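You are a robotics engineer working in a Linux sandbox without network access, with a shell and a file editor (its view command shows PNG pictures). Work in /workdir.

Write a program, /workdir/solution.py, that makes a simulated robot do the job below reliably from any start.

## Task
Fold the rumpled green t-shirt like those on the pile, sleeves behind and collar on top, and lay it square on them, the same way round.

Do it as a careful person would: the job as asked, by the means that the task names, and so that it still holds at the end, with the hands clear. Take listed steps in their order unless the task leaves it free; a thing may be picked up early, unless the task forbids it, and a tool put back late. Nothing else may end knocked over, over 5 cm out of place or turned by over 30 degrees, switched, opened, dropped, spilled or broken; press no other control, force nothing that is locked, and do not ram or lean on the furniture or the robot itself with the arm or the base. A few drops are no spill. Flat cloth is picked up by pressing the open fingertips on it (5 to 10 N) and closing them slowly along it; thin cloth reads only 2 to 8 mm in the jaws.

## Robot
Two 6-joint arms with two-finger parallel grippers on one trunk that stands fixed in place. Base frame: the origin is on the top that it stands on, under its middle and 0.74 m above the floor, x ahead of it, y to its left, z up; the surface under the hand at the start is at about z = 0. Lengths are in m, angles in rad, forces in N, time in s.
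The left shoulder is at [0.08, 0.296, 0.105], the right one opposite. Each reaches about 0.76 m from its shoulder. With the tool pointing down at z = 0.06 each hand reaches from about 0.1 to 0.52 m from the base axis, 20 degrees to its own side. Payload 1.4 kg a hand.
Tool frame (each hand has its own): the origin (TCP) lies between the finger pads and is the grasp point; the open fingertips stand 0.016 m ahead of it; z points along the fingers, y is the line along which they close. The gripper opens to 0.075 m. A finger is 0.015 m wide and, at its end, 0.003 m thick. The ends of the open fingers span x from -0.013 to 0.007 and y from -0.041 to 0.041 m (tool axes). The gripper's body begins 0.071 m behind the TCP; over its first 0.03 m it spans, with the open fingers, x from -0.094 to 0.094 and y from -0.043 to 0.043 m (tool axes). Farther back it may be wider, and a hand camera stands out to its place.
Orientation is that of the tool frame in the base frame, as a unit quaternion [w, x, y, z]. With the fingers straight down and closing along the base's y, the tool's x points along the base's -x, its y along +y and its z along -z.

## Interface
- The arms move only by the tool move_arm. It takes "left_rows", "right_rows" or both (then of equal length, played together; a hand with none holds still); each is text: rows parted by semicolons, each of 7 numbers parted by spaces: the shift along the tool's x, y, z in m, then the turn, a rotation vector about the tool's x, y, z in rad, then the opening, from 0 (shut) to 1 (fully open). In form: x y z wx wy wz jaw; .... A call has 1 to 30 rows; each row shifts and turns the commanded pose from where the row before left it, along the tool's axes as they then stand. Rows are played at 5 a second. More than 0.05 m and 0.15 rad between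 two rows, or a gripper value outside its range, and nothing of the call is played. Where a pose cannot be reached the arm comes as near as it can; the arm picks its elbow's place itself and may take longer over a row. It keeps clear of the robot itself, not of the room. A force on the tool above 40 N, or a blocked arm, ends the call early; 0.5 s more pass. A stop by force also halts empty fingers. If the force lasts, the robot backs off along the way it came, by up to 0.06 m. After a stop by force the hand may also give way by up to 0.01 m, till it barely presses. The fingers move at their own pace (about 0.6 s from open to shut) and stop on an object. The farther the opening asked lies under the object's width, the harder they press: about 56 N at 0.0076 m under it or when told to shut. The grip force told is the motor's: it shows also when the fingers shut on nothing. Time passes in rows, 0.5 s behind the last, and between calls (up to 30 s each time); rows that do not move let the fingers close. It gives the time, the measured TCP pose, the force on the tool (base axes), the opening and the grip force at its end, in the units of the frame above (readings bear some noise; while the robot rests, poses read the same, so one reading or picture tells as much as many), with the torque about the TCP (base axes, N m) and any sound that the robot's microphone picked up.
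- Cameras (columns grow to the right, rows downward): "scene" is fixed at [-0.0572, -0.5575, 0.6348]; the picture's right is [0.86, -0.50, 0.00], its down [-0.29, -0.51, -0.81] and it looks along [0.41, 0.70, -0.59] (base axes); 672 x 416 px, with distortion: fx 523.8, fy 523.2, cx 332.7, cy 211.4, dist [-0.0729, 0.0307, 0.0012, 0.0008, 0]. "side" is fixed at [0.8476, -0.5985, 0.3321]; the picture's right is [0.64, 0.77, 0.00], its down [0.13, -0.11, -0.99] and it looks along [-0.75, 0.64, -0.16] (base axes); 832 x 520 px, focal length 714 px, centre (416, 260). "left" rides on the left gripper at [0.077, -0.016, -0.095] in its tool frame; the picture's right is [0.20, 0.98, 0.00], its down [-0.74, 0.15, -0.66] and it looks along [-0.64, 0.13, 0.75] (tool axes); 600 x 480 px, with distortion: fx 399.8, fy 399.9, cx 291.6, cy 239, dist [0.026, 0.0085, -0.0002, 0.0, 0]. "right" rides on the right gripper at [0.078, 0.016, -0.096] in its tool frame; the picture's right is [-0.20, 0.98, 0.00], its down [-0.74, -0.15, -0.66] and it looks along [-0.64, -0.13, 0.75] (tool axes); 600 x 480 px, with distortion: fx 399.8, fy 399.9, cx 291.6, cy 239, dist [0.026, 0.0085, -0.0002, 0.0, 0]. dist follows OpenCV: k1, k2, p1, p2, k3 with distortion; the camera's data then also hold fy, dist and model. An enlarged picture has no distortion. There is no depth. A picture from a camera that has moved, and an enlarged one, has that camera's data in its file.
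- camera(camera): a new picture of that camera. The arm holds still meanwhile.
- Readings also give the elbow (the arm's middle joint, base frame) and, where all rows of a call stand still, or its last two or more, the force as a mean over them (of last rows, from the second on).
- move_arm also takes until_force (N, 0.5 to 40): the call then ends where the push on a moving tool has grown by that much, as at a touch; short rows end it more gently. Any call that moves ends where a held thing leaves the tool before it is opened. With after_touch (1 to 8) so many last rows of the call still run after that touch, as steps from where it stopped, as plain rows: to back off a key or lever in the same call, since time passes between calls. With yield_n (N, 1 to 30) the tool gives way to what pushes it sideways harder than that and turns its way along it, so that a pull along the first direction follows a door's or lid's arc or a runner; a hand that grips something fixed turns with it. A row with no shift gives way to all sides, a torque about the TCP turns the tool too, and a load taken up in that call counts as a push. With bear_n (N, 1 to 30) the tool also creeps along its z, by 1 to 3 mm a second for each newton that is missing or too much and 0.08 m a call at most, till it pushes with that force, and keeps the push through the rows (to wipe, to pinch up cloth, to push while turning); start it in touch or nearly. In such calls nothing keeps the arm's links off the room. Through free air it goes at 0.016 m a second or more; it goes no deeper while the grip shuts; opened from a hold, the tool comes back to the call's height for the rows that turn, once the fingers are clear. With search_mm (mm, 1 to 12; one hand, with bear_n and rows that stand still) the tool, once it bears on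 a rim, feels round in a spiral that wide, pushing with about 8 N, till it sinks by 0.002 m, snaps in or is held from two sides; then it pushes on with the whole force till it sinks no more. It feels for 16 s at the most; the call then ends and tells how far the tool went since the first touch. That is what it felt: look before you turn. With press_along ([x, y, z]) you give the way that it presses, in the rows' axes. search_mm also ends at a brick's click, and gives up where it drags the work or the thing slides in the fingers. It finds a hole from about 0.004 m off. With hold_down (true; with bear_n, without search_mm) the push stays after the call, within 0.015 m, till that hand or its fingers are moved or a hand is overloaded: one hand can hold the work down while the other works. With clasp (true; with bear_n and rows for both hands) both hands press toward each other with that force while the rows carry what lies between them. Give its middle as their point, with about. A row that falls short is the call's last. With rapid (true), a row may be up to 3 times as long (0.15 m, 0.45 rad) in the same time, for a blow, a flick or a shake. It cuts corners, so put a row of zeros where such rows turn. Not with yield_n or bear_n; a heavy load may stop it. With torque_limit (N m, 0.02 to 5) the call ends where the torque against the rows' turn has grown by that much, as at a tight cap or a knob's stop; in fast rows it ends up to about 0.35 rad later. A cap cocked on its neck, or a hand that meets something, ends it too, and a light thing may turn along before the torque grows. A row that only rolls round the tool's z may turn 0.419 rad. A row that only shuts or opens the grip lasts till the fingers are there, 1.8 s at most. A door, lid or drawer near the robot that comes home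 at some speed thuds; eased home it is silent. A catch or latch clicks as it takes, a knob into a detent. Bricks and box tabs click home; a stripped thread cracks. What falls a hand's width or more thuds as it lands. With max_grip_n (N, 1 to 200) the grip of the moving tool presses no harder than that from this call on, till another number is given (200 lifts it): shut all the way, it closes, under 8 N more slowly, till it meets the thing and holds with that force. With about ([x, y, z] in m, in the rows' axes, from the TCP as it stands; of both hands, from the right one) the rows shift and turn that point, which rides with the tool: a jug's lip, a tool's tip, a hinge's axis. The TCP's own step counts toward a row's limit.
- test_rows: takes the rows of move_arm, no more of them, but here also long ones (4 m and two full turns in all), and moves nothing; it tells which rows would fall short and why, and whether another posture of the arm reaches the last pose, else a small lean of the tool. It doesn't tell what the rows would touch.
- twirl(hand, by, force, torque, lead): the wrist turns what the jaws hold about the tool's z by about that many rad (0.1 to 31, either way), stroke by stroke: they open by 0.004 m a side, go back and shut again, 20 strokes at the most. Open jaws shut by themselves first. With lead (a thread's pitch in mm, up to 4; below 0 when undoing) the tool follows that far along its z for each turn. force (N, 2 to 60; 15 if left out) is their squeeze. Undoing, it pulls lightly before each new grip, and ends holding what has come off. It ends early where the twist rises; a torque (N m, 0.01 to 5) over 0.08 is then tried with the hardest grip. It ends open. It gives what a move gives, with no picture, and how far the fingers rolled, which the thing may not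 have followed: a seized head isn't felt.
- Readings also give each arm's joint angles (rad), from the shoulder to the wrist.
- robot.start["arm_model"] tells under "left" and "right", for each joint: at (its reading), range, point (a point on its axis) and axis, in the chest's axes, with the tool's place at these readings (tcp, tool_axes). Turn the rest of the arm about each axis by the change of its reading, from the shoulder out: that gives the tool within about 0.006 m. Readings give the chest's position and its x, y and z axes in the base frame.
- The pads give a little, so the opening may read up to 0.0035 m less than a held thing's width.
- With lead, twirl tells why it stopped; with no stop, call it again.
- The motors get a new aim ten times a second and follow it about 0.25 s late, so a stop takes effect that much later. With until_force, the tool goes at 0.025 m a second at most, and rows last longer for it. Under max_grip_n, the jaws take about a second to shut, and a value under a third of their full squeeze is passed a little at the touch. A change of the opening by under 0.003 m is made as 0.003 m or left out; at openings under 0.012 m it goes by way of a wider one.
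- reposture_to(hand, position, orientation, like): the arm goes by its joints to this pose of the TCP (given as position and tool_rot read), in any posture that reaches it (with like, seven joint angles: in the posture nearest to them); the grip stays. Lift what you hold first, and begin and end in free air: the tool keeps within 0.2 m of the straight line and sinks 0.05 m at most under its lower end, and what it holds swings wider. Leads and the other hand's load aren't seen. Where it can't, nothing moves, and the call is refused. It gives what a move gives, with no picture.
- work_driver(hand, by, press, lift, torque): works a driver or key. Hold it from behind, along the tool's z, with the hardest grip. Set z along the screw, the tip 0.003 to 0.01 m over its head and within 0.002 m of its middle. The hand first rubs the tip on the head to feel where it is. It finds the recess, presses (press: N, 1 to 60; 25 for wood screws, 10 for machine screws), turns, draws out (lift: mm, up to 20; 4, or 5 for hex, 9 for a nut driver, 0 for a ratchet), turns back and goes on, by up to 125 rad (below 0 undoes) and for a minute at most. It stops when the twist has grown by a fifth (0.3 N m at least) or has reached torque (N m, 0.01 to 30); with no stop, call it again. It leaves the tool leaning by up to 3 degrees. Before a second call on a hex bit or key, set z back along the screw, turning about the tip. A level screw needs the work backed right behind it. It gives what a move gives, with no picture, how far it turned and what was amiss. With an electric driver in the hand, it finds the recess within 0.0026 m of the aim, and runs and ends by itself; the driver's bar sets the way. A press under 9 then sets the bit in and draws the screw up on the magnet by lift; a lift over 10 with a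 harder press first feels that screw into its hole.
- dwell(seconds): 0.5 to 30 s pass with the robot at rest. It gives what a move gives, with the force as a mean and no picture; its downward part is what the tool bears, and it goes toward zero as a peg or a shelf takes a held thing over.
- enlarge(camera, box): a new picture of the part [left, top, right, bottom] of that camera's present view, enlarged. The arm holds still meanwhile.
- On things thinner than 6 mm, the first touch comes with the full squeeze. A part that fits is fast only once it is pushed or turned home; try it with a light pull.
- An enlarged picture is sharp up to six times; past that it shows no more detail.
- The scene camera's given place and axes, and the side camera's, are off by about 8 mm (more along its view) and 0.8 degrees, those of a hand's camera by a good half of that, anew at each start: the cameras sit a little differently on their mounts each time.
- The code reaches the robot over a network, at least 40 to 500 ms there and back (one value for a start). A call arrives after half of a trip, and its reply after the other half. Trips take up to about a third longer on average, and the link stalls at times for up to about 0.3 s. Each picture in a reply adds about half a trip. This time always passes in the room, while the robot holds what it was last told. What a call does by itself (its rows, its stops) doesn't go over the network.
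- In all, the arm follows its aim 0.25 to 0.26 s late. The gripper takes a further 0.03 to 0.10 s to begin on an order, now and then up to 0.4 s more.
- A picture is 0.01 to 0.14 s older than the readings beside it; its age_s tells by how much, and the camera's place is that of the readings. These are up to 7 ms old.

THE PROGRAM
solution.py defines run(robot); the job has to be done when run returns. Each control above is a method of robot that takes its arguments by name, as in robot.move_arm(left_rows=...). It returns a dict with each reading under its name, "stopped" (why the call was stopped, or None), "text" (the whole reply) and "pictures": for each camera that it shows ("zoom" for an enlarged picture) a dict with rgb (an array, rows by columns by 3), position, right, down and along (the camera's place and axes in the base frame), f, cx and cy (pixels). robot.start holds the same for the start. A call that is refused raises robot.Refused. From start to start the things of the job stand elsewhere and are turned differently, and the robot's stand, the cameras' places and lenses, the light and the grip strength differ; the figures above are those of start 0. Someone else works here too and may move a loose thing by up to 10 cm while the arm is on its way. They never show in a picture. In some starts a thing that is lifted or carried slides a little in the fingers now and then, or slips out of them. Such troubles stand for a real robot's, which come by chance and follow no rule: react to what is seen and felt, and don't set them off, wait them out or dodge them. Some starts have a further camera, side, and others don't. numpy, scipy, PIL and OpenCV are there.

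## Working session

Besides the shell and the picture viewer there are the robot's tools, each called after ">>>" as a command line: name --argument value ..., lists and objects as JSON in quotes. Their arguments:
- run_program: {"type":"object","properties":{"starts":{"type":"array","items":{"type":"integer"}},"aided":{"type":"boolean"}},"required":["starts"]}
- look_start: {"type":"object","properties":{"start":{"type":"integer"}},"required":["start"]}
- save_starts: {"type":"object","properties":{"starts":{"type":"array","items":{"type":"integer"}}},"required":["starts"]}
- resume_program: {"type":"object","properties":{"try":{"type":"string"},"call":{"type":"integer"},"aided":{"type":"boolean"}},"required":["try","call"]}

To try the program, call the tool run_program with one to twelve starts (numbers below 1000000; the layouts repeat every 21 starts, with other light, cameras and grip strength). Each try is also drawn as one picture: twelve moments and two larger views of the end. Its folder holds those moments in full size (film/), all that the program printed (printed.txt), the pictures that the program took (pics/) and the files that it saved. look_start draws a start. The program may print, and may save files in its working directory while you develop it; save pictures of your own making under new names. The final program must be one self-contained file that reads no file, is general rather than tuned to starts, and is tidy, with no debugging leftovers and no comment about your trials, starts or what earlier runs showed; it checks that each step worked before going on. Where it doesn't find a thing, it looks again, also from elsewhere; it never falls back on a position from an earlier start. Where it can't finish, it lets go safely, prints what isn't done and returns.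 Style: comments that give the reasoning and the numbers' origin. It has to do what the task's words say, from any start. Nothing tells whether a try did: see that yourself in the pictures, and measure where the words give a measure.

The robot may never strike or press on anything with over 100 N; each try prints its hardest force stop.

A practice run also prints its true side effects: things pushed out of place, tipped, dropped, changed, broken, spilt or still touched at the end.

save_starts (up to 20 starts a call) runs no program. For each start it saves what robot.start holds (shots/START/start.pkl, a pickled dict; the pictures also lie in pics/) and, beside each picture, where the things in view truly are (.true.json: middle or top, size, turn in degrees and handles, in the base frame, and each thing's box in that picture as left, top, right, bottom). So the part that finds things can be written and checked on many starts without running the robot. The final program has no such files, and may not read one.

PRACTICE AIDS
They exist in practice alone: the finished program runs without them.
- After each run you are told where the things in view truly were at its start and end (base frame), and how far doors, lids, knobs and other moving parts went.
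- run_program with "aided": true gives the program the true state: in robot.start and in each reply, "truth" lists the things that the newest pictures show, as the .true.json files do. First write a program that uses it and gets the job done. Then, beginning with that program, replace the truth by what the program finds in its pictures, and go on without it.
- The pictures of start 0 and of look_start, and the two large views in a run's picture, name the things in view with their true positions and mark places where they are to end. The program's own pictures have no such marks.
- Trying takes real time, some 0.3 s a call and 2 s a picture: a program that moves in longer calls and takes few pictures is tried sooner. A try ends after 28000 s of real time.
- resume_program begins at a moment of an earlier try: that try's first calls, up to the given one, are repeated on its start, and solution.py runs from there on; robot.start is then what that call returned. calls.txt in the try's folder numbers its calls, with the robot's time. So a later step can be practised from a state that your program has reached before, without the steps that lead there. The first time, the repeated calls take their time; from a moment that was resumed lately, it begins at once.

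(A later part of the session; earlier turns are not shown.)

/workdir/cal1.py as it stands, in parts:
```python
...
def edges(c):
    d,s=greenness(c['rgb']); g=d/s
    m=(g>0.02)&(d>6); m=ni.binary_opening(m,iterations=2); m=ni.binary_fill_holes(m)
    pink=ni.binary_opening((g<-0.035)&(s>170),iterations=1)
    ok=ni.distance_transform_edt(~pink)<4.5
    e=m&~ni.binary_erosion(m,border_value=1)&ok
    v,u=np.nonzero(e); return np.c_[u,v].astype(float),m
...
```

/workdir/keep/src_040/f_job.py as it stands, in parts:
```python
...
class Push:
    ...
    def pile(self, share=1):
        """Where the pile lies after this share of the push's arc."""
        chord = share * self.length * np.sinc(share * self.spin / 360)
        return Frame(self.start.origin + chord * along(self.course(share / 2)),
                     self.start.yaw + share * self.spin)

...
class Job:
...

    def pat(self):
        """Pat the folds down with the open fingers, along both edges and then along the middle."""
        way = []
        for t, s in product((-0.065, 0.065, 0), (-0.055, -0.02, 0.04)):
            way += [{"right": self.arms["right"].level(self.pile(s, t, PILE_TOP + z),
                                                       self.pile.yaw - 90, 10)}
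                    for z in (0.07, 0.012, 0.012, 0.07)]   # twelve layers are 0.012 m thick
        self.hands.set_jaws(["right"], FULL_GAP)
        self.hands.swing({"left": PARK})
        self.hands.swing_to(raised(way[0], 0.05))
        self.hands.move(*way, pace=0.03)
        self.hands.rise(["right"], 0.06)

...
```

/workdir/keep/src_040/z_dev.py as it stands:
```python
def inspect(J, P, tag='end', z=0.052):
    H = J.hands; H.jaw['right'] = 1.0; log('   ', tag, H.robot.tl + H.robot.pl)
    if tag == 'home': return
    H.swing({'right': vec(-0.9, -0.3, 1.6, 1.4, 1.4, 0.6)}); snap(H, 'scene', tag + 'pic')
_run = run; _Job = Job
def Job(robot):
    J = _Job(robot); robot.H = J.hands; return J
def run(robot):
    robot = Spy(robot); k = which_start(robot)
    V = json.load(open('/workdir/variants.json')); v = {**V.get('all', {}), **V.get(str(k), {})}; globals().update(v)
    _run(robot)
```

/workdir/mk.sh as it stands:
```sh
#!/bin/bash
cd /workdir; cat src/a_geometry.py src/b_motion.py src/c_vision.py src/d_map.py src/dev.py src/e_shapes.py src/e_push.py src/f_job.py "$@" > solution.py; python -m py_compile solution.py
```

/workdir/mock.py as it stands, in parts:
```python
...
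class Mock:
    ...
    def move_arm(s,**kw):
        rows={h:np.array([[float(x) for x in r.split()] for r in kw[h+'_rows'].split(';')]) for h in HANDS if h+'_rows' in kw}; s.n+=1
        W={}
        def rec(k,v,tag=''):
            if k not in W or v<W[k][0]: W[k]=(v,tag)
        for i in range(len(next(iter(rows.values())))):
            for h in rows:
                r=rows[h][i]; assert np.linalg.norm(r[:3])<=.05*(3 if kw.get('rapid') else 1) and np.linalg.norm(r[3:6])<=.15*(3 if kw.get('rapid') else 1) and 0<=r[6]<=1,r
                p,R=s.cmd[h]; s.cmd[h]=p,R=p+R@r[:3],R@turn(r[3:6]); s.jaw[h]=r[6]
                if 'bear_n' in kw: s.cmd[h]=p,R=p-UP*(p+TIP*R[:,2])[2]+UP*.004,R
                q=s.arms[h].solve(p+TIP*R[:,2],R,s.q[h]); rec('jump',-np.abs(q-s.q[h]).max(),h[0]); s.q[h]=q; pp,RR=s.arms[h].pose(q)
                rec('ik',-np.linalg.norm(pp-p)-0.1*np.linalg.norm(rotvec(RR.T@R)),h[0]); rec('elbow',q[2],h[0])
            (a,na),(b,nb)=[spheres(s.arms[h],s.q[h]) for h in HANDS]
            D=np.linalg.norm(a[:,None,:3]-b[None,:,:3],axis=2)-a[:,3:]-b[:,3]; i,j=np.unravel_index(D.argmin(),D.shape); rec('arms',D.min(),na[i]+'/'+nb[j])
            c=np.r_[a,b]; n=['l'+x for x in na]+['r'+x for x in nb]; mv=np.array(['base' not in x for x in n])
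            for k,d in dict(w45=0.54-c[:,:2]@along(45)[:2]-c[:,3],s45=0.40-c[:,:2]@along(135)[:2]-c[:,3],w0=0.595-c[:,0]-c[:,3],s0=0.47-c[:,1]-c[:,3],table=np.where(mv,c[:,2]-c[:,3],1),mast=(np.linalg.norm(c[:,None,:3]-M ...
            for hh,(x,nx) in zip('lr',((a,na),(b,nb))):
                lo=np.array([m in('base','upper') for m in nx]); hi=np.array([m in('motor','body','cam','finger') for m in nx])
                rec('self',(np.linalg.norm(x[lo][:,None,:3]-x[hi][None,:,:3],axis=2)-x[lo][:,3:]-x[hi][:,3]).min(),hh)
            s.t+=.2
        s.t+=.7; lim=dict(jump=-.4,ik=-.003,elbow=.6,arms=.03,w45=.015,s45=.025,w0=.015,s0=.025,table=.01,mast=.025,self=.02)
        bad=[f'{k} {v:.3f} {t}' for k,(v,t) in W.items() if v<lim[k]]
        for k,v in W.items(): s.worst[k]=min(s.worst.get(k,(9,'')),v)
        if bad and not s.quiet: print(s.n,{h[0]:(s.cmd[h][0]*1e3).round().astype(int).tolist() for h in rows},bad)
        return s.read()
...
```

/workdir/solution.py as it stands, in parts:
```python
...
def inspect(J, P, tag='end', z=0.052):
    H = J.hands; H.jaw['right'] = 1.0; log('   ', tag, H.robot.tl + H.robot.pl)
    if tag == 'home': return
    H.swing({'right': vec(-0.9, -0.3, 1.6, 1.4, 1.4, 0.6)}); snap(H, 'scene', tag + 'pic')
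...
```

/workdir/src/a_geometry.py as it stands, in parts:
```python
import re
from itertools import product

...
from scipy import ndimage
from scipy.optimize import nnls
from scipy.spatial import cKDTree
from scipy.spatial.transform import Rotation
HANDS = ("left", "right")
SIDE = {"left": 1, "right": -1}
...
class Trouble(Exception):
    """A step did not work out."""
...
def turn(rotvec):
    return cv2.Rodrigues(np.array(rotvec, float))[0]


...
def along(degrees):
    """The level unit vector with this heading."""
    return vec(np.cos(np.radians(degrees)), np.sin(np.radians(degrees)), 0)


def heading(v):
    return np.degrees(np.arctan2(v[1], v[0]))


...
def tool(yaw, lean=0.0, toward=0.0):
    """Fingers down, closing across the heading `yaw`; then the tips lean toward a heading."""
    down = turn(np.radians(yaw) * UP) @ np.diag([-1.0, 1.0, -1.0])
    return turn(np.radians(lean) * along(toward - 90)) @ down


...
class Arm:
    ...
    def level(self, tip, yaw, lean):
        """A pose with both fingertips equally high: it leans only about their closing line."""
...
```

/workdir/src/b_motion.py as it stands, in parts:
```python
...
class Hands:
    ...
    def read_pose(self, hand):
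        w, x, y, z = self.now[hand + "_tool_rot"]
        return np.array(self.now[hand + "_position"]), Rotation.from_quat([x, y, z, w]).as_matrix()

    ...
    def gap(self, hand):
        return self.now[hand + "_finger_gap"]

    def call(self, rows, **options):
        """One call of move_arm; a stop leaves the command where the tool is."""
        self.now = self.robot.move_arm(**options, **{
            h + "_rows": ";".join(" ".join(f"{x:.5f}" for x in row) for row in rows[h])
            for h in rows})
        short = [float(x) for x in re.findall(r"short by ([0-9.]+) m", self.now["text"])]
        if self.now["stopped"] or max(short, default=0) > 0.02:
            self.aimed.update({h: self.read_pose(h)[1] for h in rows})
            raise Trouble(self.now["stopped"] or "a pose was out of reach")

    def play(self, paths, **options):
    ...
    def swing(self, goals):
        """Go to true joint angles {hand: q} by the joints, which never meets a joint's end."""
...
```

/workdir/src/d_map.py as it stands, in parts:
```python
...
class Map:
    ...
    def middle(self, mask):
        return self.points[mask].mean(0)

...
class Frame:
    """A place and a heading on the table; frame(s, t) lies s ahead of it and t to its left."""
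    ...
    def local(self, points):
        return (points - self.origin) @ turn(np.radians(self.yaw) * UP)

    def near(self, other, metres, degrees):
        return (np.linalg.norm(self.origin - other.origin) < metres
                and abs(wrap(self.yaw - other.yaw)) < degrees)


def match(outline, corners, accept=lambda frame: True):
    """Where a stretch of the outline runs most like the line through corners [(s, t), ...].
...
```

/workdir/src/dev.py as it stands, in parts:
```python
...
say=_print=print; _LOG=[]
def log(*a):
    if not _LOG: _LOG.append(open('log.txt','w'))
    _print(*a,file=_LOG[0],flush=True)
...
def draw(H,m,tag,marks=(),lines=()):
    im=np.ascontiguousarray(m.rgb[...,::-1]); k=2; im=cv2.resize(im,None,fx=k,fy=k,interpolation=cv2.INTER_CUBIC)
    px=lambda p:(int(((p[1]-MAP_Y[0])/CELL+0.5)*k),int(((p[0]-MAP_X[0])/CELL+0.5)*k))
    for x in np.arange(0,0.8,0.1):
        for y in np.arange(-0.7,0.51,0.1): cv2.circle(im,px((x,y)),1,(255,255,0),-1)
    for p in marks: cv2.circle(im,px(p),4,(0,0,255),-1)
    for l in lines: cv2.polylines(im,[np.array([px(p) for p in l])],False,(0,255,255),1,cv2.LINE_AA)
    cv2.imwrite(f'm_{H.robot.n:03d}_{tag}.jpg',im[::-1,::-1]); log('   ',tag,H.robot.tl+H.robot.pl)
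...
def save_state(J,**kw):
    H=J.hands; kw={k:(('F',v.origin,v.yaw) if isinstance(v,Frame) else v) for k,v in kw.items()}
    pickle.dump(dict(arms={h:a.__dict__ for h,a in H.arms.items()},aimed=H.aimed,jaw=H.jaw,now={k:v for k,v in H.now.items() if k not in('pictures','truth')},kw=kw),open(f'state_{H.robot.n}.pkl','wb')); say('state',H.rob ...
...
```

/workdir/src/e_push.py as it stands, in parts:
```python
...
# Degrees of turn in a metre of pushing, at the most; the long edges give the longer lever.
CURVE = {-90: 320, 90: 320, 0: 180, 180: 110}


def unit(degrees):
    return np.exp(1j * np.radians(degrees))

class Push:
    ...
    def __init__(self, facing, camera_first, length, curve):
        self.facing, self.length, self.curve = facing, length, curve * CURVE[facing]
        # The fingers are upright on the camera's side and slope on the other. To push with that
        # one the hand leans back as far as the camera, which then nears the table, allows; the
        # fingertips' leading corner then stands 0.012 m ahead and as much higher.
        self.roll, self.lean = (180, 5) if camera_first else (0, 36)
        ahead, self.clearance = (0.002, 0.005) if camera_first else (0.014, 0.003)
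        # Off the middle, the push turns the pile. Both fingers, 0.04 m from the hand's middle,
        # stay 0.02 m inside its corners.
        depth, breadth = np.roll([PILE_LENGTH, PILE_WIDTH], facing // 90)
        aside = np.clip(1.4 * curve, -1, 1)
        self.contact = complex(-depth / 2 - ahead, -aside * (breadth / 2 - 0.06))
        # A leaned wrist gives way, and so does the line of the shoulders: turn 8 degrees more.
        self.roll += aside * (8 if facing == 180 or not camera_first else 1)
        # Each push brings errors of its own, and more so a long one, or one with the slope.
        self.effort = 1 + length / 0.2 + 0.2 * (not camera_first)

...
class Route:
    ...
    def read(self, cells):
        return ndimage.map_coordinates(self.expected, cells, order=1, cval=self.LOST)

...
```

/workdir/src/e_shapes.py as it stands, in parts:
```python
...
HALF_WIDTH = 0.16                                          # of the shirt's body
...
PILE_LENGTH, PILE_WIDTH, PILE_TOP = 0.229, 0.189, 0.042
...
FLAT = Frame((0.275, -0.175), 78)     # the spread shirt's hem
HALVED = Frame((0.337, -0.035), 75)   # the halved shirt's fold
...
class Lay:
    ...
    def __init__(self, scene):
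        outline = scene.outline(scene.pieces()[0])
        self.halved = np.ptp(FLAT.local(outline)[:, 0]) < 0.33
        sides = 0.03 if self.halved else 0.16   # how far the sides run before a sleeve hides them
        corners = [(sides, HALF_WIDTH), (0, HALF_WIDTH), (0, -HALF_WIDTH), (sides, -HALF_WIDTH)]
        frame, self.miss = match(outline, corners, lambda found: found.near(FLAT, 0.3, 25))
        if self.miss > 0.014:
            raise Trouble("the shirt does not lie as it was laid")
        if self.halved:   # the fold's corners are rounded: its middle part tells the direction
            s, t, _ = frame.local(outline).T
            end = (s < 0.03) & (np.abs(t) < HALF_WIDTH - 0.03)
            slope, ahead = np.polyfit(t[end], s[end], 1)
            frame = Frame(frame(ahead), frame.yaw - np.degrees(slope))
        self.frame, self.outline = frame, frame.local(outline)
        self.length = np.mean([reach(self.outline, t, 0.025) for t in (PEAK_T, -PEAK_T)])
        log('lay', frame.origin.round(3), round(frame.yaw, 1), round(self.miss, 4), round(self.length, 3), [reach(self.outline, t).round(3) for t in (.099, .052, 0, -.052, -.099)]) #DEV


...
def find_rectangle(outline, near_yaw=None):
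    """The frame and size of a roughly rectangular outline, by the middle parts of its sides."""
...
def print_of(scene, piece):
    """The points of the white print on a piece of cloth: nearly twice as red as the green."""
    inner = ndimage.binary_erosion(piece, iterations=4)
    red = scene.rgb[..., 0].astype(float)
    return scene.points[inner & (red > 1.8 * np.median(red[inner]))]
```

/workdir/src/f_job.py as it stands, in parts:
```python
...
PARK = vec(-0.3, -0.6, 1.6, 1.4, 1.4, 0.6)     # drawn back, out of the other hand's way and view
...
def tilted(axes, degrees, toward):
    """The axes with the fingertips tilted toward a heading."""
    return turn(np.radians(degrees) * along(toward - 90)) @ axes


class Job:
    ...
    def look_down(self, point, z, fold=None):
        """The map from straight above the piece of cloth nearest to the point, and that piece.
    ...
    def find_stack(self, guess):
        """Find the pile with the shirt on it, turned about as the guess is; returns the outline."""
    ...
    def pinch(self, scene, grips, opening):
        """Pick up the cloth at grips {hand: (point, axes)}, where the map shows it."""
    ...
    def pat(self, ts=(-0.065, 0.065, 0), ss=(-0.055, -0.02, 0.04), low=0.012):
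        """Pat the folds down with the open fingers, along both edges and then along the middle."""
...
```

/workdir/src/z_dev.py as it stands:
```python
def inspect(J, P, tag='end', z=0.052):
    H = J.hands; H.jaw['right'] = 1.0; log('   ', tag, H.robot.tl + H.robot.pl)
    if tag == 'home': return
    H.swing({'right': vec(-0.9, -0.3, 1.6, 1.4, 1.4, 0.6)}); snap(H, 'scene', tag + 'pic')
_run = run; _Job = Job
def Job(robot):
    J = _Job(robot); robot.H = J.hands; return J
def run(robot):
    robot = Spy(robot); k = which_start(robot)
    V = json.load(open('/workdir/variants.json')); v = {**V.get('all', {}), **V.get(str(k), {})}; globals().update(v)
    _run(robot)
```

```bash
cd /workdir && cat -n src/f_job.py
```

```text
     1	
     2	
     3	# ---------------------------------------------------------------- the job
     4	
     5	# Postures, as joint angles; they serve both arms, whose joints are mirrored.
     6	PARK = vec(-0.3, -0.6, 1.6, 1.4, 1.4, 0.6)     # drawn back, out of the other hand's way and view
     7	NEAR = vec(0.1, -0.8, 1.75, 1.44, 0.8, 1.9)    # these two show the arm's half of the table
     8	FAR = vec(0.35, -0.1, 1.15, 1.44, 0.95, 1.9)
     9	# A joint's offset shows only if the joint turns between views, so these differ in all joints.
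    10	SURVEY_POSTURES = [NEAR, vec(0.22, -0.4, 1.42, 1.44, 0.85, 1.95),
    11	                   vec(0.8, -0.4, 1.76, 1.45, 1.2, 0.6), vec(1.2, 0.1, 1.25, 1.44, 2.3, -1.95)]
    12	# These are like the poses that pinch: the left hand's fingertips, yaw and lean.
    13	SURVEY_POSES = [((0.3, 0.17, 0.135), -90, 0), ((0.22, 0.05, 0.135), -10, 0),
    14	                ((0.33, 0.1, 0.09), -100, 10)]
    15	
    16	LEAST_HELD = 0.0012   # one pinched layer reads 0.0014 m in the jaws
    17	
    18	# The cross fold lies a little under half the length, so the collar's half covers the hem.
    19	HALF_FOLD = 0.2
    20	# Its way, as s, z and the hands' tilt: up till both halves hang, then back and down at
    21	# 45 degrees, the way that hanging cloth lies down without sliding.
    22	HALF_PATH = [(0.10, 0.15, 15), (0.25, 0.22, 52), (0.20, 0.19, 48), (0.11, 0.135, 40),
    23	             (0.008, 0.016, 28)]
    24	# The side folds bulge by 0.006 m, so they are made that far inside the pile's edges.
    25	SIDE_FOLD = 0.088
    26	# Their way over the pile, as t, height and tilt: the right sleeve touches down and is laid out
    27	# to the right; with the pile's width still hanging, the hands turn back and lay that over it.
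    28	SIDE_PATH = [(0.072, 0.35, 52), (0.072, 0.312, 50), (-0.07, 0.169, 35), (-0.01, 0.145, 30),
    29	             (0.04, 0.075, 35), (0.078, 0.022, 42)]
    30	
    31	
    32	def overhead(arm, point):
    33	    """The posture that holds the camera 0.4 m above a point, with a free view straight down."""
    34	    # With these wrist angles the camera stands 0.128 m aside of the arm's plane and 0.34 m out,
    35	    # and the 0.264 m upper arm tilts to carry it nearer or farther.
    36	    out = (point - arm.foot)[:2]
    37	    aside = np.arcsin(min(0.128 / np.linalg.norm(out), 0.8))
    38	    tilt = np.arcsin(np.clip((np.linalg.norm(out) * np.cos(aside) - 0.34) / 0.264, -0.7, 0.6))
    39	    swivel = np.radians(heading(out)) * arm.axes[0, 2] - aside
    40	    return vec(swivel, tilt, 1.31 - tilt, 1.45, 1.15, 1.95)
    41	
    42	
    43	def tilted(axes, degrees, toward):
    44	    """The axes with the fingertips tilted toward a heading."""
    45	    return turn(np.radians(degrees) * along(toward - 90)) @ axes
    46	
    47	
    48	class Job:
    49	    def __init__(self, robot):
    50	        self.hands = Hands(robot)
    51	        self.arms = self.hands.arms
    52	        self.home = self.pile = None   # where the pile belongs, and where it was last seen
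    53	
    54	    # ------------------------------------------------------------ looking
    55	
    56	    def survey(self):
    57	        """Look at the table from many postures, and calibrate the arms on the cloth's outline."""
    58	        hands = self.hands
    59	        for _ in range(3):
    60	            shots = {h: [] for h in HANDS}
    61	            hands.swing({h: PARK for h in HANDS})
    62	            for h in HANDS:
    63	                for posture in SURVEY_POSTURES:
    64	                    hands.swing({h: posture})
    65	                    shots[h].append(hands.picture(h))
    66	                for (x, y, z), yaw, lean in SURVEY_POSES:
    67	                    yaw *= SIDE[h]
    68	                    hands.swing_to({h: (vec(x, SIDE[h] * y, z), tool(yaw, lean, yaw))})
    69	                    shots[h].append(hands.picture(h))
    70	                hands.swing({h: PARK})
    71	                self.arms[h].in_picture = own_hand([picture for _, picture in shots[h]])
    72	            views = [View(self.arms[h], *shot) for h in HANDS for shot in shots[h]]
    73	            confirmed = calibrate(views)
    74	            log("confirmed", confirmed.round(2)) #DEV
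    75	            # The views disagree if something was moved meanwhile.
    76	            if np.percentile(confirmed, 15) > 0.45:
    77	                return Map(views)
    78	        raise Trouble("the cameras' views do not agree")
    79	
    80	    def look(self):
    81	        """A map of the table between the arms."""
    82	        hands, views = self.hands, []
    83	        hands.set_jaws(HANDS, FULL_GAP)
    84	        for h, other in (HANDS[::-1], HANDS):
    85	            for posture in (NEAR, FAR):
    86	                hands.swing({h: posture, other: PARK})
    87	                views.append(hands.view(h))
    88	        return Map(views)
    89	
    90	    def look_down(self, point, z, fold=None):
    91	        """The map from straight above the piece of cloth nearest to the point, and that piece.
    92	
    93	        The halved shirt, which lies beyond the frame `fold`, is left out.
    94	        """
    95	        hands = self.hands
    96	        hands.set_jaws(HANDS, FULL_GAP)
    97	        for _ in range(3):
    98	            views = []
    99	            for aside in (-0.15, 0.15):   # each of the two shows what a finger hides in the other
   100	                posture = overhead(self.arms["right"], point) + vec(0, 0, 0, 0, aside, 0)
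   101	                hands.swing({"right": posture, "left": PARK})
   102	                views.append(hands.view("right"))
   103	            scene = Map(views, z)
   104	            if fold:   # cast on this higher level, its edge seems up to 0.025 m nearer
   105	                scene.cloth &= fold.local(scene.points)[..., 0] < -0.025
   106	            piece = min(scene.pieces(), key=lambda mask: np.linalg.norm(scene.middle(mask) - point))
   107	            point, before = scene.middle(piece), point
   108	            if np.linalg.norm((point - before)[:2]) < 0.03:
   109	                break
   110	        return scene, piece
   111	
   112	    def find_pile(self, guesses, fold):
   113	        """Find the bare pile: at the guesses, or else all round the right arm."""
   114	        around = [self.arms["right"].foot + 0.38 * along(yaw) for yaw in (0, -35, -70)]
   115	        for guess in guesses + around:
   116	            try:
   117	                scene, piece = self.look_down(guess, PILE_TOP - 0.004, fold)   # edges are rounded
   118	            except Trouble:
   119	                continue
   120	            frame, length, width = find_rectangle(scene.outline(piece))
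   121	            printed = print_of(scene, piece)
   122	            log("pile", frame.origin.round(3), round(frame.yaw), round(length, 3), round(width, 3), len(printed)); draw(self.hands, scene, 'pile', [], [box(frame, length, width)]) #DEV
   123	            if abs(length - PILE_LENGTH) < 0.045 > abs(width - PILE_WIDTH) and len(printed) > 30:
   124	                # The print lies on the half away from the collar.
   125	                yaw = wrap(frame.yaw + 180 * (frame.local(printed)[:, 0].mean() > 0))
   126	                self.pile = Frame(frame.origin + NECKLINE / 2 * along(yaw), yaw)
   127	                return
   128	        raise Trouble("the pile cannot be found")
   129	
   130	    def find_stack(self, guess):
   131	        """Find the pile with the shirt on it, turned about as the guess is; returns the outline."""
   132	        scene, piece = self.look_down(guess.origin, PILE_TOP + 0.008)
   133	        outline = scene.outline(piece)
   134	        frame, length, width = find_rectangle(outline, guess.yaw)
   135	        self.pile = Frame(frame(NECKLINE / 2), frame.yaw)
   136	        say("stack", (self.pile.origin[:2] * 1e3).round(), round(frame.yaw), round(length, 3), round(width, 3), self.hands.robot.pl); draw(self.hands, scene, 'stack', [], [box(guess)]) #DEV
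   137	        return outline
   138	
   139	    # ------------------------------------------------------------ handling cloth
   140	
   141	    def pinch(self, scene, grips, opening):
   142	        """Pick up the cloth at grips {hand: (point, axes)}, where the map shows it."""
   143	        hands = self.hands
   144	        hands.swing_to(raised(grips, 0.10))
   145	        if any(scene.differs(Map([hands.view(h)]), grips[h][0]) for h in HANDS):
   146	            raise Trouble("the shirt has been moved")
   147	        empty = dict(grips)
   148	        for force in (8, 10, 10):
   149	            hands.set_jaws(empty, opening)
   150	            above = raised(empty, 0.018)
   151	            hands.move(above)
   152	            hands.settle(above)
   153	            for h, (point, axes) in empty.items():
   154	                hands.press(h, point[2], force)
   155	                drift = (hands.pose(h)[0] - point) * [1, 1, 0]
   156	                if np.linalg.norm(drift) > 0.007:   # the soft joints stray alike a second time
   157	                    hands.rise([h], 0.03)
   158	                    hands.move({h: (above[h][0] - drift, axes)})
   159	                    hands.press(h, point[2], force)
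   160	            log('   pinch miss', {h: ((hands.pose(h)[0] - grips[h][0]) * 1e3).round() for h in empty}) #DEV
   161	            # Under a set force the jaws shut slowly, which gathers the cloth, and hold evenly.
   162	            hands.set_jaws(empty, 0)
   163	            hands.stand(empty, max_grip_n=25)
   164	            # Pressing has left the command below the table; this takes it back before the lift.
   165	            hands.rise(empty, 0.035)
   166	            log('gaps', *[hands.gap(h) for h in HANDS]) #DEV
   167	            empty = {h: grips[h] for h in empty if hands.gap(h) < LEAST_HELD}
   168	            if not empty:
   169	                return
   170	        raise Trouble("the fingers did not get hold of the cloth")
   171	
   172	    def carry(self, *waypoints, pace):
   173	        self.hands.move(*waypoints, pace=pace)
   174	        if min(self.hands.gap(h) for h in HANDS) < LEAST_HELD:
   175	            raise Trouble("the cloth slipped out of the fingers")
   176	
   177	    def release(self, then):
   178	        """Open a little, draw the fingers out along their length, and go on to the poses `then`."""
   179	        hands = self.hands
   180	        hands.set_jaws(HANDS, 0.022)
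   181	        hands.stand(HANDS)
   182	        poses = {h: hands.pose(h) for h in HANDS}
   183	        hands.move({h: (tip - 0.04 * axes[:, 2], axes) for h, (tip, axes) in poses.items()},
   184	                   then, pace=0.025)
   185	
   186	    def spread(self, scene):
   187	        """Hang the shirt by its shoulders, so that it falls smooth, and lay it out, hem first."""
   188	        shoulders = find_shoulders(scene)
   189	        facing = heading(shoulders["left"] - shoulders["right"]) - 90
   190	        yaws, grips = {}, {}
   191	        for h, arm in self.arms.items():
   192	            # The hands are turned 45 degrees to each other's side, which keeps their bodies apart.
   193	            # Far out they have to face along their arms, and close in they turn the camera aside.
   194	            out = shoulders[h] - arm.foot
   195	            usual = np.clip(facing - SIDE[h] * 45, -90, 33 if h == "left" else 120)
   196	            for aside in (0, 15, -15, 30, -30, 45, -45, 60):
   197	                yaws[h] = heading(out) if np.linalg.norm(out) > 0.5 else usual + aside
   198	                grips[h] = arm.level(shoulders[h], yaws[h], 15)
   199	                if not arm.cramped(*grips[h]):
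   200	                    break
   201	        self.pinch(scene, grips, 0.03)
   202	
   203	        def held(middle, z, yaw, left_most):
   204	            """The hands turn with the shirt, as far as their wrists and cameras let them."""
   205	            poses = {}
   206	            for h in HANDS:
   207	                tip = Frame(middle, yaw)(0, GRIP_T[h], z)
   208	                own = np.clip(yaws[h] + yaw - facing, -90, left_most if h == "left" else 120)
   209	                poses[h] = tip, tool(own, 15, heading(tip - self.arms[h].foot))
   210	            return poses
   211	
   212	        # Up to where the hem hangs free, and round to the start of the lay. The left camera
   213	        # clears the robot's mast there at a yaw of -58 degrees, and its own arm elsewhere at 33.
   214	        middle = (shoulders["left"] + shoulders["right"] + vec(0.66, 0, 0)) / 4
   215	        spin = FLAT.yaw - facing
   216	        self.carry(raised(grips, 0.08), held(middle, 0.28, facing, 33),
   217	                   held((0.35, -0.03), 0.45, facing + 0.15 * spin, -58), pace=0.045)
   218	        self.carry(held((0.32, -0.13), 0.44, facing + 0.66 * spin, -58),
   219	                   held(FLAT.origin, 0.425, FLAT.yaw, -58), pace=0.03)
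   220	        self.hands.stand(HANDS, 10)   # two swings of the hem, which has to land quietly
   221	        end = GRIP_S + 0.008          # the little extra draws the cloth taut
   222	        self.carry(*[held(FLAT(end * share), 0.39 - 0.375 * share, FLAT.yaw,
   223	                          np.interp(share, [0.25, 1], [-58, 33]))
   224	                     for share in np.linspace(0, 1, 5)], pace=0.035)
   225	        self.release(held(FLAT(end - 0.02), 0.12, FLAT.yaw, 33))
   226	
   227	    def halve(self, scene):
   228	        """Lift the shirt across its middle and lay it so that the hem's half trails underneath."""
   229	        lay = Lay(scene)
   230	        s, t = 0.018 if lay.halved else HALF_FOLD, 0.132   # the fingers stay inside the edges
   231	        # The jaws close along the shirt, so that what they gather runs along the fold.
   232	        yaw = {"left": -108, "right": -78}
   233	        grips = {h: self.arms[h].level(lay.frame(s, SIDE[h] * t), lay.frame.yaw + yaw[h], 24)
   234	                 for h in HANDS}
   235	        self.pinch(scene, grips, 0.03)
   236	
   237	        def held(s, z, tilt):   # 3 mm wider each side, for a taut and straight fold
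   238	            return {h: (HALVED(s, SIDE[h] * (t + 0.003), z),
   239	                        tilted(tool(HALVED.yaw + yaw[h], 16, HALVED.yaw + yaw[h]), tilt, HALVED.yaw))
   240	                    for h in HANDS}
   241	
   242	        self.carry(*[held(*point) for point in HALF_PATH[:2]], pace=0.03)
   243	        self.carry(*[held(*point) for point in HALF_PATH[2:]], pace=0.022)
   244	        self.release(held(0.04, 0.12, 15))
   245	
   246	    def fold_sides(self, scene):
   247	        """Lift the halved shirt along its left fold line and lay it on the pile in a Z.
   248	
   249	        Both sides with their sleeves come to lie underneath, and the collar on top.
   250	        """
   251	        lay, pile = Lay(scene), self.pile
   252	        # Just inside the shoulder and the cross fold; the cameras point away from each other.
   253	        at = {"left": 0.186, "right": 0.022}
   254	        yaw, lean = {"left": -180, "right": 14}, {"left": 11, "right": 23}
   255	        grips = {h: self.arms[h].level(lay.frame(at[h], SIDE_FOLD, CLOTH_Z),
   256	                                       lay.frame.yaw + yaw[h], lean[h]) for h in HANDS}
   257	        self.pinch(scene, grips, 0.055)   # a wide pinch gathers all four layers
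   258	
   259	        def held(frame, t, z, tilt):
   260	            return {h: (frame(at[h] - lay.length / 2 + SIDE[h] * 0.002, t, PILE_TOP + z),
   261	                        tilted(tool(frame.yaw + yaw[h], 16, frame.yaw + yaw[h]), tilt, frame.yaw - 90))
   262	                    for h in HANDS}
   263	
   264	        middle = Frame(lay.frame(lay.length / 2), lay.frame.yaw)
   265	        pile = Frame(pile(0.007), pile.yaw)   # bent twice, the cross fold grows toward its end
   266	        self.carry(held(middle, 0.04, 0.12, 20), held(middle, 0, 0.345, 50),
   267	                   held(pile, *SIDE_PATH[0]), pace=0.03)
   268	        self.hands.stand(HANDS, 10)   # the sleeve swings out
   269	        self.carry(*[held(pile, *point) for point in SIDE_PATH[1:3]], pace=0.02)
   270	        self.carry(*[held(pile, *point) for point in SIDE_PATH[3:]], pace=0.018)
   271	        self.release(held(pile, 0.09, 0.15, 22))
   272	
   273	    def pat(self, ts=(-0.065, 0.065, 0), ss=(-0.055, -0.02, 0.04), low=0.012):
   274	        """Pat the folds down with the open fingers, along both edges and then along the middle."""
   275	        way = []
   276	        for t, s in product(ts, ss):
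   277	            way += [{"right": self.arms["right"].level(self.pile(s, t, PILE_TOP + z),
   278	                                                       self.pile.yaw - 90, 10)}
   279	                    for z in (0.07, low, low, 0.07)]   # twelve layers are 0.012 m thick
   280	        self.hands.set_jaws(["right"], FULL_GAP)
   281	        self.hands.swing({"left": PARK})
   282	        self.hands.swing_to(raised(way[0], 0.05))
   283	        self.hands.move(*way, pace=0.03)
   284	        self.hands.rise(["right"], 0.06)
   285	
   286	    # ------------------------------------------------------------ moving the pile
   287	
   288	    def slide(self, goal):
   289	        """Slide the bare pile, with the right hand's open fingertips pressing on its middle."""
   290	        hands, pile, foot = self.hands, self.pile, self.arms["right"].foot
   291	        way, spin = goal.origin - pile.origin, wrap(goal.yaw - pile.yaw)
   292	        out = heading(pile.origin + goal.origin - 2 * foot)
   293	        if np.linalg.norm(way) > 0.06:
   294	            stops = [way + 0.025 * along(heading(way))]   # the dragging arm trails by this much
   295	        else:
   296	            # Two fingertips turn the pile only while it slides, a degree in 5 mm, and a little
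   297	            # less than the hand turns. So on the spot it is rubbed to and fro.
   298	            spin = 1.2 * spin + np.clip(2 * spin, -8, 8)
   299	            stroke = np.clip(0.0025 * abs(spin), 0.04, 0.08)
   300	            stops = [way - stroke * along(out), way + 0.012 * along(out)]
   301	        nearest = min(np.linalg.norm(pile.origin - foot), np.linalg.norm(goal.origin - foot))
   302	        axes = tool(out - spin / 2, np.interp(nearest, [0.27, 0.36], [0, 18]), out - spin / 2)
   303	        top = {"right": (pile(0, 0, PILE_TOP), axes)}
   304	        hands.swing_to(raised(top, 0.09))
   305	        hands.move(raised(top, 0.02))
   306	        hands.settle(raised(top, 0.02))
   307	        tip = hands.press("right", PILE_TOP, 8)
   308	        turns = np.radians(spin) * np.arange(1, len(stops) + 1) / len(stops)
   309	        self.pile = goal
   310	        hands.move(*[{"right": (tip + stop, turn(angle * UP) @ axes)}
   311	                     for stop, angle in zip(stops, turns)], pace=0.016, **hands.bearing("right", 8))
   312	        hands.rise(["right"], 0.09)
   313	
   314	    def push(self, push):
   315	        """Push the loaded pile from the side, since pressing on top would rumple the shirt."""
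   316	        hands, start = self.hands, (self.pile.place, self.pile.yaw)
   317	        way = [{"right": (vec(tip.real, tip.imag, 0), tool(yaw, push.lean, yaw))}
   318	               for tip, yaw in push.way(*start, 0.025)]
   319	        hands.swing_to(raised(way[0], 0.14))
   320	        hands.move(raised(way[0], 0.025))
   321	        # The fingertips have to stay low enough to meet the pile's lower piece, which is 0.021 m
   322	        # thick. So their height is taken from a touch on the table, and set anew at each step.
   323	        table = hands.press("right", 0, 4)[2]
   324	        hands.rise(["right"], 0.015)
   325	        place, yaw = push.moved(*start, push.length)
   326	        self.pile = Frame((place.real, place.imag), yaw)
   327	        heights = [] #DEV
   328	        for pose in way[1:]:
   329	            hands.move(raised(pose, table + push.clearance), pace=0.014)
   330	            heights.append(round((hands.pose('right')[0][2] - table) * 1e3)) #DEV
   331	        say('  table', round(table * 1e3), heights) #DEV
   332	        tip, axes = hands.pose("right")
   333	        clear = {"right": (tip - 0.03 * along(yaw + push.facing) + 0.015 * UP, axes)}
   334	        hands.move(clear, raised(clear, 0.11))
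   335	
   336	    # ------------------------------------------------------------ the whole job
   337	
   338	    def let_go(self):
   339	        """Lower what the hands may hold, open them and draw them back."""
   340	        hands = self.hands
   341	        poses = {h: hands.pose(h) for h in HANDS}
   342	        holding = [h for h in HANDS if hands.jaw[h] == 0 and hands.gap(h) > LEAST_HELD]
   343	        if holding:
   344	            hands.move({h: (np.minimum(tip, vec(1, 1, 0.1)), axes)
   345	                        for h, (tip, axes) in poses.items() if h in holding})
   346	        hands.set_jaws(HANDS, FULL_GAP)
   347	        hands.stand(HANDS)
   348	        low = [h for h in HANDS if hands.pose(h)[0][2] < 0.15]
   349	        if low:
   350	            hands.rise(low, 0.1)
   351	        hands.swing({h: PARK for h in HANDS})
   352	
   353	    def attempt(self, step, *arguments):
   354	        """Whether the step went through; if not, the hands are free again."""
   355	        try:
   356	            step(*arguments)
   357	            return True
   358	        except Trouble as trouble:
   359	            print("A step has to be done again:", trouble)
   360	            self.let_go()
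   361	            return False
   362	
   363	    def repeat(self, step, scene, fault):
   364	        """Do a step until a fresh look finds little fault; later goes may be less perfect."""
   365	        for allowed in (1, 1.3, 2, 3):
   366	            self.attempt(step, scene)
   367	            scene = self.look()
   368	            draw(self.hands, scene, step.__name__) #DEV
   369	            if fault(scene) < allowed:
   370	                return scene
   371	        raise Trouble("it will not lie smooth")
   372	
   373	    def fetch_pile(self, guesses, fold):
   374	        """Bring the pile within the left hand's reach, for the lay takes both hands."""
   375	        self.find_pile(guesses, fold)
   376	        self.home = self.home or self.pile
   377	        for _ in range(4):
   378	            if self.pile.near(BENCH, 0.015, 8):
   379	                return
   380	            self.attempt(self.slide, BENCH)
   381	            self.find_pile([self.pile.origin], fold)
   382	            say('fetched', (self.pile.origin[:2] * 1e3).round(), round(self.pile.yaw), self.hands.robot.pl) #DEV
   383	        if not self.pile.near(BENCH, 0.03, 12):
   384	            raise Trouble("the pile did not slide to where both hands reach it")
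   385	
   386	    def fold(self):
   387	        """Spread the shirt, halve it, and fold its sides under while laying it on the pile."""
   388	        scene = self.survey()
   389	        guesses = [scene.middle(piece) for piece in scene.pieces()[1:]]
   390	        say(self.hands.robot.pl) #DEV
   391	        scene = self.repeat(self.spread, scene, flat_fault)
   392	        scene = self.repeat(self.halve, scene, half_fault)
   393	        for _ in range(3):
   394	            self.fetch_pile(guesses, Lay(scene).frame)
   395	            save_state(self, pile=self.pile, home=self.home) #DEV
   396	            if self.attempt(self.fold_sides, scene):
   397	                break
   398	            scene, guesses = self.look(), [self.pile.origin]
   399	            if half_fault(scene) > 2:
   400	                scene = self.repeat(self.halve, scene, half_fault)
   401	        else:
   402	            raise Trouble("it could not be laid on the pile")
   403	        self.hands.swing({"left": PARK}); inspect(self, self.pile, 'laid') #DEV
   404	        self.pat()
   405	        inspect(self, self.pile, 'first'); self.pat(*PAT2) #DEV
   406	        pile = self.pile
   407	        s, t, _ = pile.local(self.find_stack(pile)).T
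   408	        say('over', *[round(x * 1e3) for x in (s.min(), s.max(), t.min(), t.max())]) #DEV
   409	        inspect(self, pile, 'pat') #DEV
   410	        save_state(self, pile=self.pile, home=self.home) #DEV
   411	
   412	    def return_pile(self):
   413	        """Push the pile back to where it stood, with a look after each push."""
   414	        if self.home is None:
   415	            return
   416	        route = Route(self.arms["right"], self.home, self.pile)
   417	        for _ in range(10):
   418	            push = route.next_push(self.pile)
   419	            if push is None:
   420	                break
   421	            self.attempt(self.push, push)
   422	            self.find_stack(self.pile)
   423	        say('home', (self.home.origin[:2] * 1e3).round(), round(self.home.yaw)); inspect(self, self.pile, 'home') #DEV
   424	        if not self.pile.near(self.home, 0.04, 24):
   425	            raise Trouble("no push brings it nearer")
   426	
   427	
   428	def run(robot):
   429	    job = Job(robot)
   430	    for step, undone in ((job.fold, "the shirt is not folded neatly on the pile"),
   431	                         (job.let_go, "the hands are not clear"),
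   432	                         (job.return_pile, "the pile is not back in its place"),
   433	                         (job.let_go, "the hands are not clear")):
   434	        try:
   435	            step()
   436	        except Exception as trouble:   # whatever went wrong, the rest still has to be tidied up
   437	            print(f"Not done: {undone}: {trouble}")
   438	            import traceback; log(traceback.format_exc()) #DEV
```

```bash
cd /workdir && cp -r src keep/src_042 && python - <<'EOF'
import re
def sub(f, a, b):
    s=open(f).read(); assert s.count(a)==1,(f,a,s.count(a)); open(f,'w').write(s.replace(a,b))

# --- header
sub('src/a_geometry.py','import re\nfrom itertools','''"""Fold the rumpled t-shirt and lay it square on the pile.

1. The hand cameras survey the table; matching their views also calibrates the soft arms.
2. Both hands hang the shirt by its shoulders and lay it out smooth, face up.
3. They lift it across its middle and lay it down halved, the hem's half underneath.
4. The pile stands out of the left hand's reach, so the right hand slides it nearer.
5. Both hands lay the shirt on it in a Z, sides and sleeves underneath, and one pats it down.
6. The right hand pushes the pile back to where it stood.

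Lengths are in metres; headings, leans and tilts in degrees; joint angles in radians.
"""
import re
from itertools''')
sub('src/a_geometry.py','from scipy.optimize import nnls\n','')

# --- refusals
sub('src/b_motion.py','''        self.now = self.robot.move_arm(**options, **{
            h + "_rows": ";".join(" ".join(f"{x:.5f}" for x in row) for row in rows[h])
            for h in rows})
        short = [float(x) for x in re.findall(r"short by ([0-9.]+) m", self.now["text"])]
        if self.now["stopped"] or max(short, default=0) > 0.02:
            self.aimed.update({h: self.read_pose(h)[1] for h in rows})
            raise Trouble(self.now["stopped"] or "a pose was out of reach")
''','''        for h in rows:
            options[h + "_rows"] = ";".join(" ".join(f"{x:.5f}" for x in row) for row in rows[h])
        try:
            self.now = self.robot.move_arm(**options)
            short = [float(x) for x in re.findall(r"short by ([0-9.]+) m", self.now["text"])]
            amiss = self.now["stopped"] or max(short, default=0) > 0.02 and "a pose is out of reach"
        except self.robot.Refused as refusal:
            amiss = f"a move was refused: {refusal}"
        if amiss:
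            self.aimed.update({h: self.read_pose(h)[1] for h in rows})
            raise Trouble(amiss)
''')

# --- pushes
sub('src/e_push.py','''CURVE = {-90: 320, 90: 320, 0: 180, 180: 110}
''','''CURVE = {-90: 320, 90: 320, 0: 180, 180: 110}
# How far behind the middle, as seen from above, the fingers meet the pile: about half its width or
# length, but the shirt's upper fold bulges to the left and hides that side.
BEHIND = {-90: 0.086, 90: 0.093, 0: 0.117, 180: 0.114}
''')
sub('src/e_push.py','(0.002, 0.005) if camera_first else (0.014, 0.003)','(0.002, 0.005) if camera_first else (0.012, 0.003)')
sub('src/e_push.py','''        depth, breadth = np.roll([PILE_LENGTH, PILE_WIDTH], facing // 90)
        aside = np.clip(1.4 * curve, -1, 1)
        self.contact = complex(-depth / 2 - ahead, -aside * (breadth / 2 - 0.06))
        # A leaned wrist gives way, and so does the line of the shoulders: turn 8 degrees more.
        self.roll += aside * (8 if facing == 180 or not camera_first else 1)
''','''        # On a short edge that lever is small, and the hand has to be turned a little ahead.
        breadth, lead = (PILE_LENGTH, 1) if facing % 180 else (PILE_WIDTH, 5)
        aside = np.clip(1.4 * curve, -1, 1)
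        self.contact = complex(-BEHIND[facing] - ahead, -aside * (breadth / 2 - 0.06))
        self.roll += aside * lead
''')

# --- lay
sub('src/f_job.py','HALF_FOLD = 0.2\n','HALF_FOLD = 0.202\n')
sub('src/f_job.py','''SIDE_PATH = [(0.072, 0.35, 52), (0.072, 0.312, 50), (-0.07, 0.169, 35), (-0.01, 0.145, 30),
             (0.04, 0.075, 35), (0.078, 0.022, 42)]''','''SIDE_PATH = [(0.07, 0.35, 52), (0.07, 0.310, 50), (-0.072, 0.167, 35), (-0.012, 0.143, 30),
             (0.037, 0.074, 35), (0.074, 0.022, 42)]''')
sub('src/f_job.py','Frame(pile(0.007), pile.yaw)','Frame(pile(0.004), pile.yaw)')
EOF
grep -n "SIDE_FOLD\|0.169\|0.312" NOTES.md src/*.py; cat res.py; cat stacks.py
```

```text
src/f_job.py:25:SIDE_FOLD = 0.088
src/f_job.py:255:        grips = {h: self.arms[h].level(lay.frame(at[h], SIDE_FOLD, CLOTH_Z),
"""res.py RUN [tag]: truth of the shirt in the true pile frame (mm)"""
import sys,glob,re,ast,numpy as np,json
tag=sys.argv[2] if len(sys.argv)>2 else 'end'
for r in sorted([r for x in sys.argv[1].split(',') for r in glob.glob(f'runs/{x}*')],key=lambda r:(r[5:8],int(re.findall(r'start(\d+)',r)[0]))):
    P=open(r+'/printed.txt').read(); L=open(r+'/log.txt').read()
    m=re.findall(rf'    {tag} c (\[.*?\]\]) own (\[.*?\]\]) neck (\[.*?\]) open (\S+) top (\S+)(?: mid (\[.*?\]) pile (\[.*?\]))?',L)
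    if not m: continue
    m=m[-1]
    if m[6]: x,y,yaw=ast.literal_eval(m[6])
    else: (x,y,_),yaw=ast.literal_eval(re.findall(r'pile \[.*?\] \S+ (\[.*\])',P)[-1])[0]; x*=1e3;y*=1e3
    f=lambda p:(complex(p[0]-x,p[1]-y)*np.exp(-1j*np.radians(yaw+90)))
    S=lambda p:f'({f(p).real:4.0f},{f(p).imag:4.0f},{p[2]-42:3d})'
    C=sorted(ast.literal_eval(m[0]),key=lambda p:np.angle(f(p))); O=ast.literal_eval(m[1])
    print(f'{r[5:]:12}','C',*[S(p) for p in C],'hem',*[S(p) for p in O[:2]],'cuff',*[S(p) for p in O[2:]],'neck',S(ast.literal_eval(m[2])),'top',round(float(m[4])*1e3)-42,'mid',S(ast.literal_eval(m[5])) if m[5] else '',m[3])
"""stacks.py RUN [index] : top views of the stack"""
from lib import *
ims=[];lab=[]
for r in sorted([r for x in sys.argv[1].split(',') for r in glob.glob(f'runs/{x}*')],key=lambda r:(r[5:8],int(re.findall(r'start(\d+)',r)[0]))):
    f=sorted(glob.glob(f'{r}/m_*_stack.jpg'))
    if not f: continue
    im=cv2.imread(f[int(sys.argv[2]) if len(sys.argv)>2 else 0]); I=im.astype(int)
    y=(I[...,2]-I[...,0]>70)&(I[...,1]>180)&(I[...,1]>I[...,2]-15); rr,c=np.nonzero(y)
    ims.append(cv2.getRectSubPix(im,(300,300),((c.min()+c.max())/2,(rr.min()+rr.max())/2))); lab.append(r[5:])
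sheet(ims,'v/a.png',int(sys.argv[3]) if len(sys.argv)>3 else 5,330,lab)
```

```bash
cd /workdir && python - <<'EOF'
def sub(f, a, b):
    s=open(f).read(); assert s.count(a)==1,(f,a,s.count(a)); open(f,'w').write(s.replace(a,b))
J='src/f_job.py'
sub(J,'''LEAST_HELD = 0.0012   # one pinched layer reads 0.0014 m in the jaws
''','''# A pinched layer is doubled and reads 0.0014 m in the jaws; squeezed together, two read 0.0018 m
# or more and four 0.0036 m or more.
LEAST_HELD = 0.0012
TWO_LAYERS, FOUR_LAYERS = 0.0016, 0.0033
''')
sub(J,'''    def pinch(self, scene, grips, opening):
        """Pick up the cloth at grips {hand: (point, axes)}, where the map shows it."""''','''    def pinch(self, scene, grips, opening, thickness):
        """Pick up the cloth at grips {hand: (point, axes)}, where the map shows it.

        A hand that has less than the thickness tries again; the third time, any hold will do.
        """''')
sub(J,'''        for force in (8, 10, 10):
''','''        for force, enough in ((8, thickness), (10, thickness), (10, LEAST_HELD)):
''')
sub(J,'if hands.gap(h) < LEAST_HELD}','if hands.gap(h) < enough}')
sub(J,'''        self.pinch(scene, grips, 0.03)

        def held(middle''','''        self.pinch(scene, grips, 0.03, TWO_LAYERS)

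        def held(middle''')
sub(J,'''        self.pinch(scene, grips, 0.03)

        def held(s''','''        self.pinch(scene, grips, 0.03, TWO_LAYERS)

        def held(s''')
sub(J,'self.pinch(scene, grips, 0.055)   # a wide pinch gathers all four layers','self.pinch(scene, grips, 0.055, FOUR_LAYERS)   # it takes a wide pinch to gather them all')
sub(J,'''    def pat(self, ts=(-0.065, 0.065, 0), ss=(-0.055, -0.02, 0.04), low=0.012):
        """Pat the folds down with the open fingers, along both edges and then along the middle."""
        way = []
        for t, s in product(ts, ss):
            way += [{"right": self.arms["right"].level(self.pile(s, t, PILE_TOP + z),
                                                       self.pile.yaw - 90, 10)}
                    for z in (0.07, low, low, 0.07)]   # twelve layers are 0.012 m thick
''','''    def pat(self):
        """Pat the folds down with the open fingers, line by line, the springy edges twice."""
        way = []
        for t, s in product((-0.065, 0.065, 0, -0.075, -0.045, 0.075, 0.045), (-0.06, -0.025, 0.045)):
            way += [{"right": self.arms["right"].level(self.pile(s, t, PILE_TOP + z),
                                                       self.pile.yaw - 90, 10)}
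                    for z in (0.07, 0.008, 0.008, 0.07)]   # twelve layers are 0.012 m thick
''')
sub(J,'''        self.hands.swing({"left": PARK}); inspect(self, self.pile, 'laid') #DEV
        self.pat()
        inspect(self, self.pile, 'first'); self.pat(*PAT2) #DEV
        pile = self.pile
        s, t, _ = pile.local(self.find_stack(pile)).T
        say('over', *[round(x * 1e3) for x in (s.min(), s.max(), t.min(), t.max())]) #DEV
        inspect(self, pile, 'pat') #DEV
        save_state(self, pile=self.pile, home=self.home) #DEV
''','''        self.pat()
        self.check_stack()

    def check_stack(self):
        """See that the shirt lies face up and the right way round, within the pile's edges."""
        pile = self.pile
        scene, piece = self.find_stack()
        s, t, _ = pile.local(scene.outline(piece)).T
        printed = pile.local(print_of(scene, piece))
        say('over', *[round(x * 1e3) for x in (s.min(), s.max(), t.min(), t.max())], len(printed), (printed.mean(0) * 1e3).round()) #DEV
        inspect(self, pile, 'pat') #DEV
        save_state(self, pile=self.pile, home=self.home) #DEV
        # 0.025 m are allowed, and the raised top looks up to 0.01 m larger than it is.
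        if np.abs(s).max() > PILE_LENGTH / 2 + 0.035 or np.abs(t).max() > PILE_WIDTH / 2 + 0.035:
            raise Trouble("it overhangs the pile")
        if len(printed) < 30 or printed[:, 0].mean() > 0:
            raise Trouble("its print does not show where the pile's did")
''')
sub(J,'''    def find_stack(self, guess):
        """Find the pile with the shirt on it, turned about as the guess is; returns the outline."""
        scene, piece = self.look_down(guess.origin, PILE_TOP + 0.008)
        outline = scene.outline(piece)
        frame, length, width = find_rectangle(outline, guess.yaw)
''','''    def find_stack(self):
        """Find the pile with the shirt on it, turned about as expected; returns map and piece."""
        guess = self.pile
        scene, piece = self.look_down(guess.origin, PILE_TOP + 0.008)
        frame, length, width = find_rectangle(scene.outline(piece), guess.yaw)
''')
sub(J,'''        return outline

    # ------------------------------------------------------------ handling''','''        return scene, piece

    # ------------------------------------------------------------ handling''')
sub(J,'self.find_stack(self.pile)\n','self.find_stack()\n')

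S='src/e_shapes.py'
sub(S,'''        corners = [(sides, HALF_WIDTH), (0, HALF_WIDTH), (0, -HALF_WIDTH), (sides, -HALF_WIDTH)]
        frame, self.miss = match(outline, corners, lambda found: found.near(FLAT, 0.3, 25))
''','''        # The map's scale is only good to a few per cent, so a slightly wider body is tried too.
        fits = [match(outline, [(sides, t), (0, t), (0, -t), (sides, -t)],
                      lambda found: found.near(FLAT, 0.3, 25))
                for t in (HALF_WIDTH, HALF_WIDTH + 0.005)]
        frame, self.miss = min(fits, key=lambda fit: fit[1])
''')
EOF
echo '{"all":{}}' > variants.json
cat > final.sh <<'EOF'
#!/bin/bash
# builds the self-contained program: no dev.py, no lines that end in #DEV
cd /workdir; cat src/a_geometry.py src/b_motion.py src/c_vision.py src/d_map.py src/e_shapes.py src/e_push.py src/f_job.py | grep -v '#DEV$' > solution.py; python -m py_compile solution.py
awk 'length>100{print FILENAME": "FNR": "length}' solution.py; grep -n "say(\|log(\|draw(\|inspect\|save_state\|open(" solution.py; wc -l solution.py
EOF
chmod +x final.sh; ./final.sh; python -m pyflakes solution.py; python -m pylint --version; grep -h "^flat" runs/042*/printed.txt | sort | tr '\n' ';'
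```

```text
solution.py: 1057: 101
solution.py: 1079: 103
solution.py: 1094: 102
1253 solution.py
flat 0.001 0.395;flat 0.0011 0.416;flat 0.0014 0.429;flat 0.0016 0.43;flat 0.0021 0.417;flat 0.0021 0.422;flat 0.0024 0.4;flat 0.0027 0.415;flat 0.0028 0.415;flat 0.0039 0.419;flat 0.004 0.403;flat 0.0043 0.403;flat 0.0046 0.397;flat 0.0056 0.393;flat 0.0067 0.42;flat 0.0124 0.391;
python3.13: No module named pyflakes
python3.13: No module named pylint
```

```bash
cd /workdir && python - <<'EOF'
def sub(f, a, b):
    s=open(f).read(); assert s.count(a)==1,(f,a,s.count(a)); open(f,'w').write(s.replace(a,b))
J='src/f_job.py'
sub(J,'''            return {h: (HALVED(s, SIDE[h] * (t + 0.003), z),
                        tilted(tool(HALVED.yaw + yaw[h], 16, HALVED.yaw + yaw[h]), tilt, HALVED.yaw))
                    for h in HANDS}
''','''            return {h: (HALVED(s, SIDE[h] * (t + 0.003), z),
                        tilted(HALVED.yaw + yaw[h], tilt, HALVED.yaw)) for h in HANDS}
''')
sub(J,'''            return {h: (frame(at[h] - lay.length / 2 + SIDE[h] * 0.002, t, PILE_TOP + z),
                        tilted(tool(frame.yaw + yaw[h], 16, frame.yaw + yaw[h]), tilt, frame.yaw - 90))
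                    for h in HANDS}
''','''            return {h: (frame(at[h] - lay.length / 2 + SIDE[h] * 0.002, t, PILE_TOP + z),
                        tilted(frame.yaw + yaw[h], tilt, frame.yaw - 90)) for h in HANDS}
''')
sub(J,'''def tilted(axes, degrees, toward):
    """The axes with the fingertips tilted toward a heading."""
    return turn(np.radians(degrees) * along(toward - 90)) @ axes
''','''def tilted(yaw, degrees, toward):
    """A carrying hand: leaned 16 degrees clear of the other, and tilted toward a heading."""
    return turn(np.radians(degrees) * along(toward - 90)) @ tool(yaw, 16, yaw)
''')
sub(J,'''        way = []
        for t, s in product((-0.065, 0.065, 0, -0.075, -0.045, 0.075, 0.045), (-0.06, -0.025, 0.045)):
''','''        way, lines = [], (-0.065, 0.065, 0, -0.075, -0.045, 0.075, 0.045)
        for t, s in product(lines, (-0.06, -0.025, 0.045)):   # the cross fold's end is the thicker
''')
EOF
./final.sh; ./mk.sh src/z_dev.py
```

```text
1251 solution.py
```

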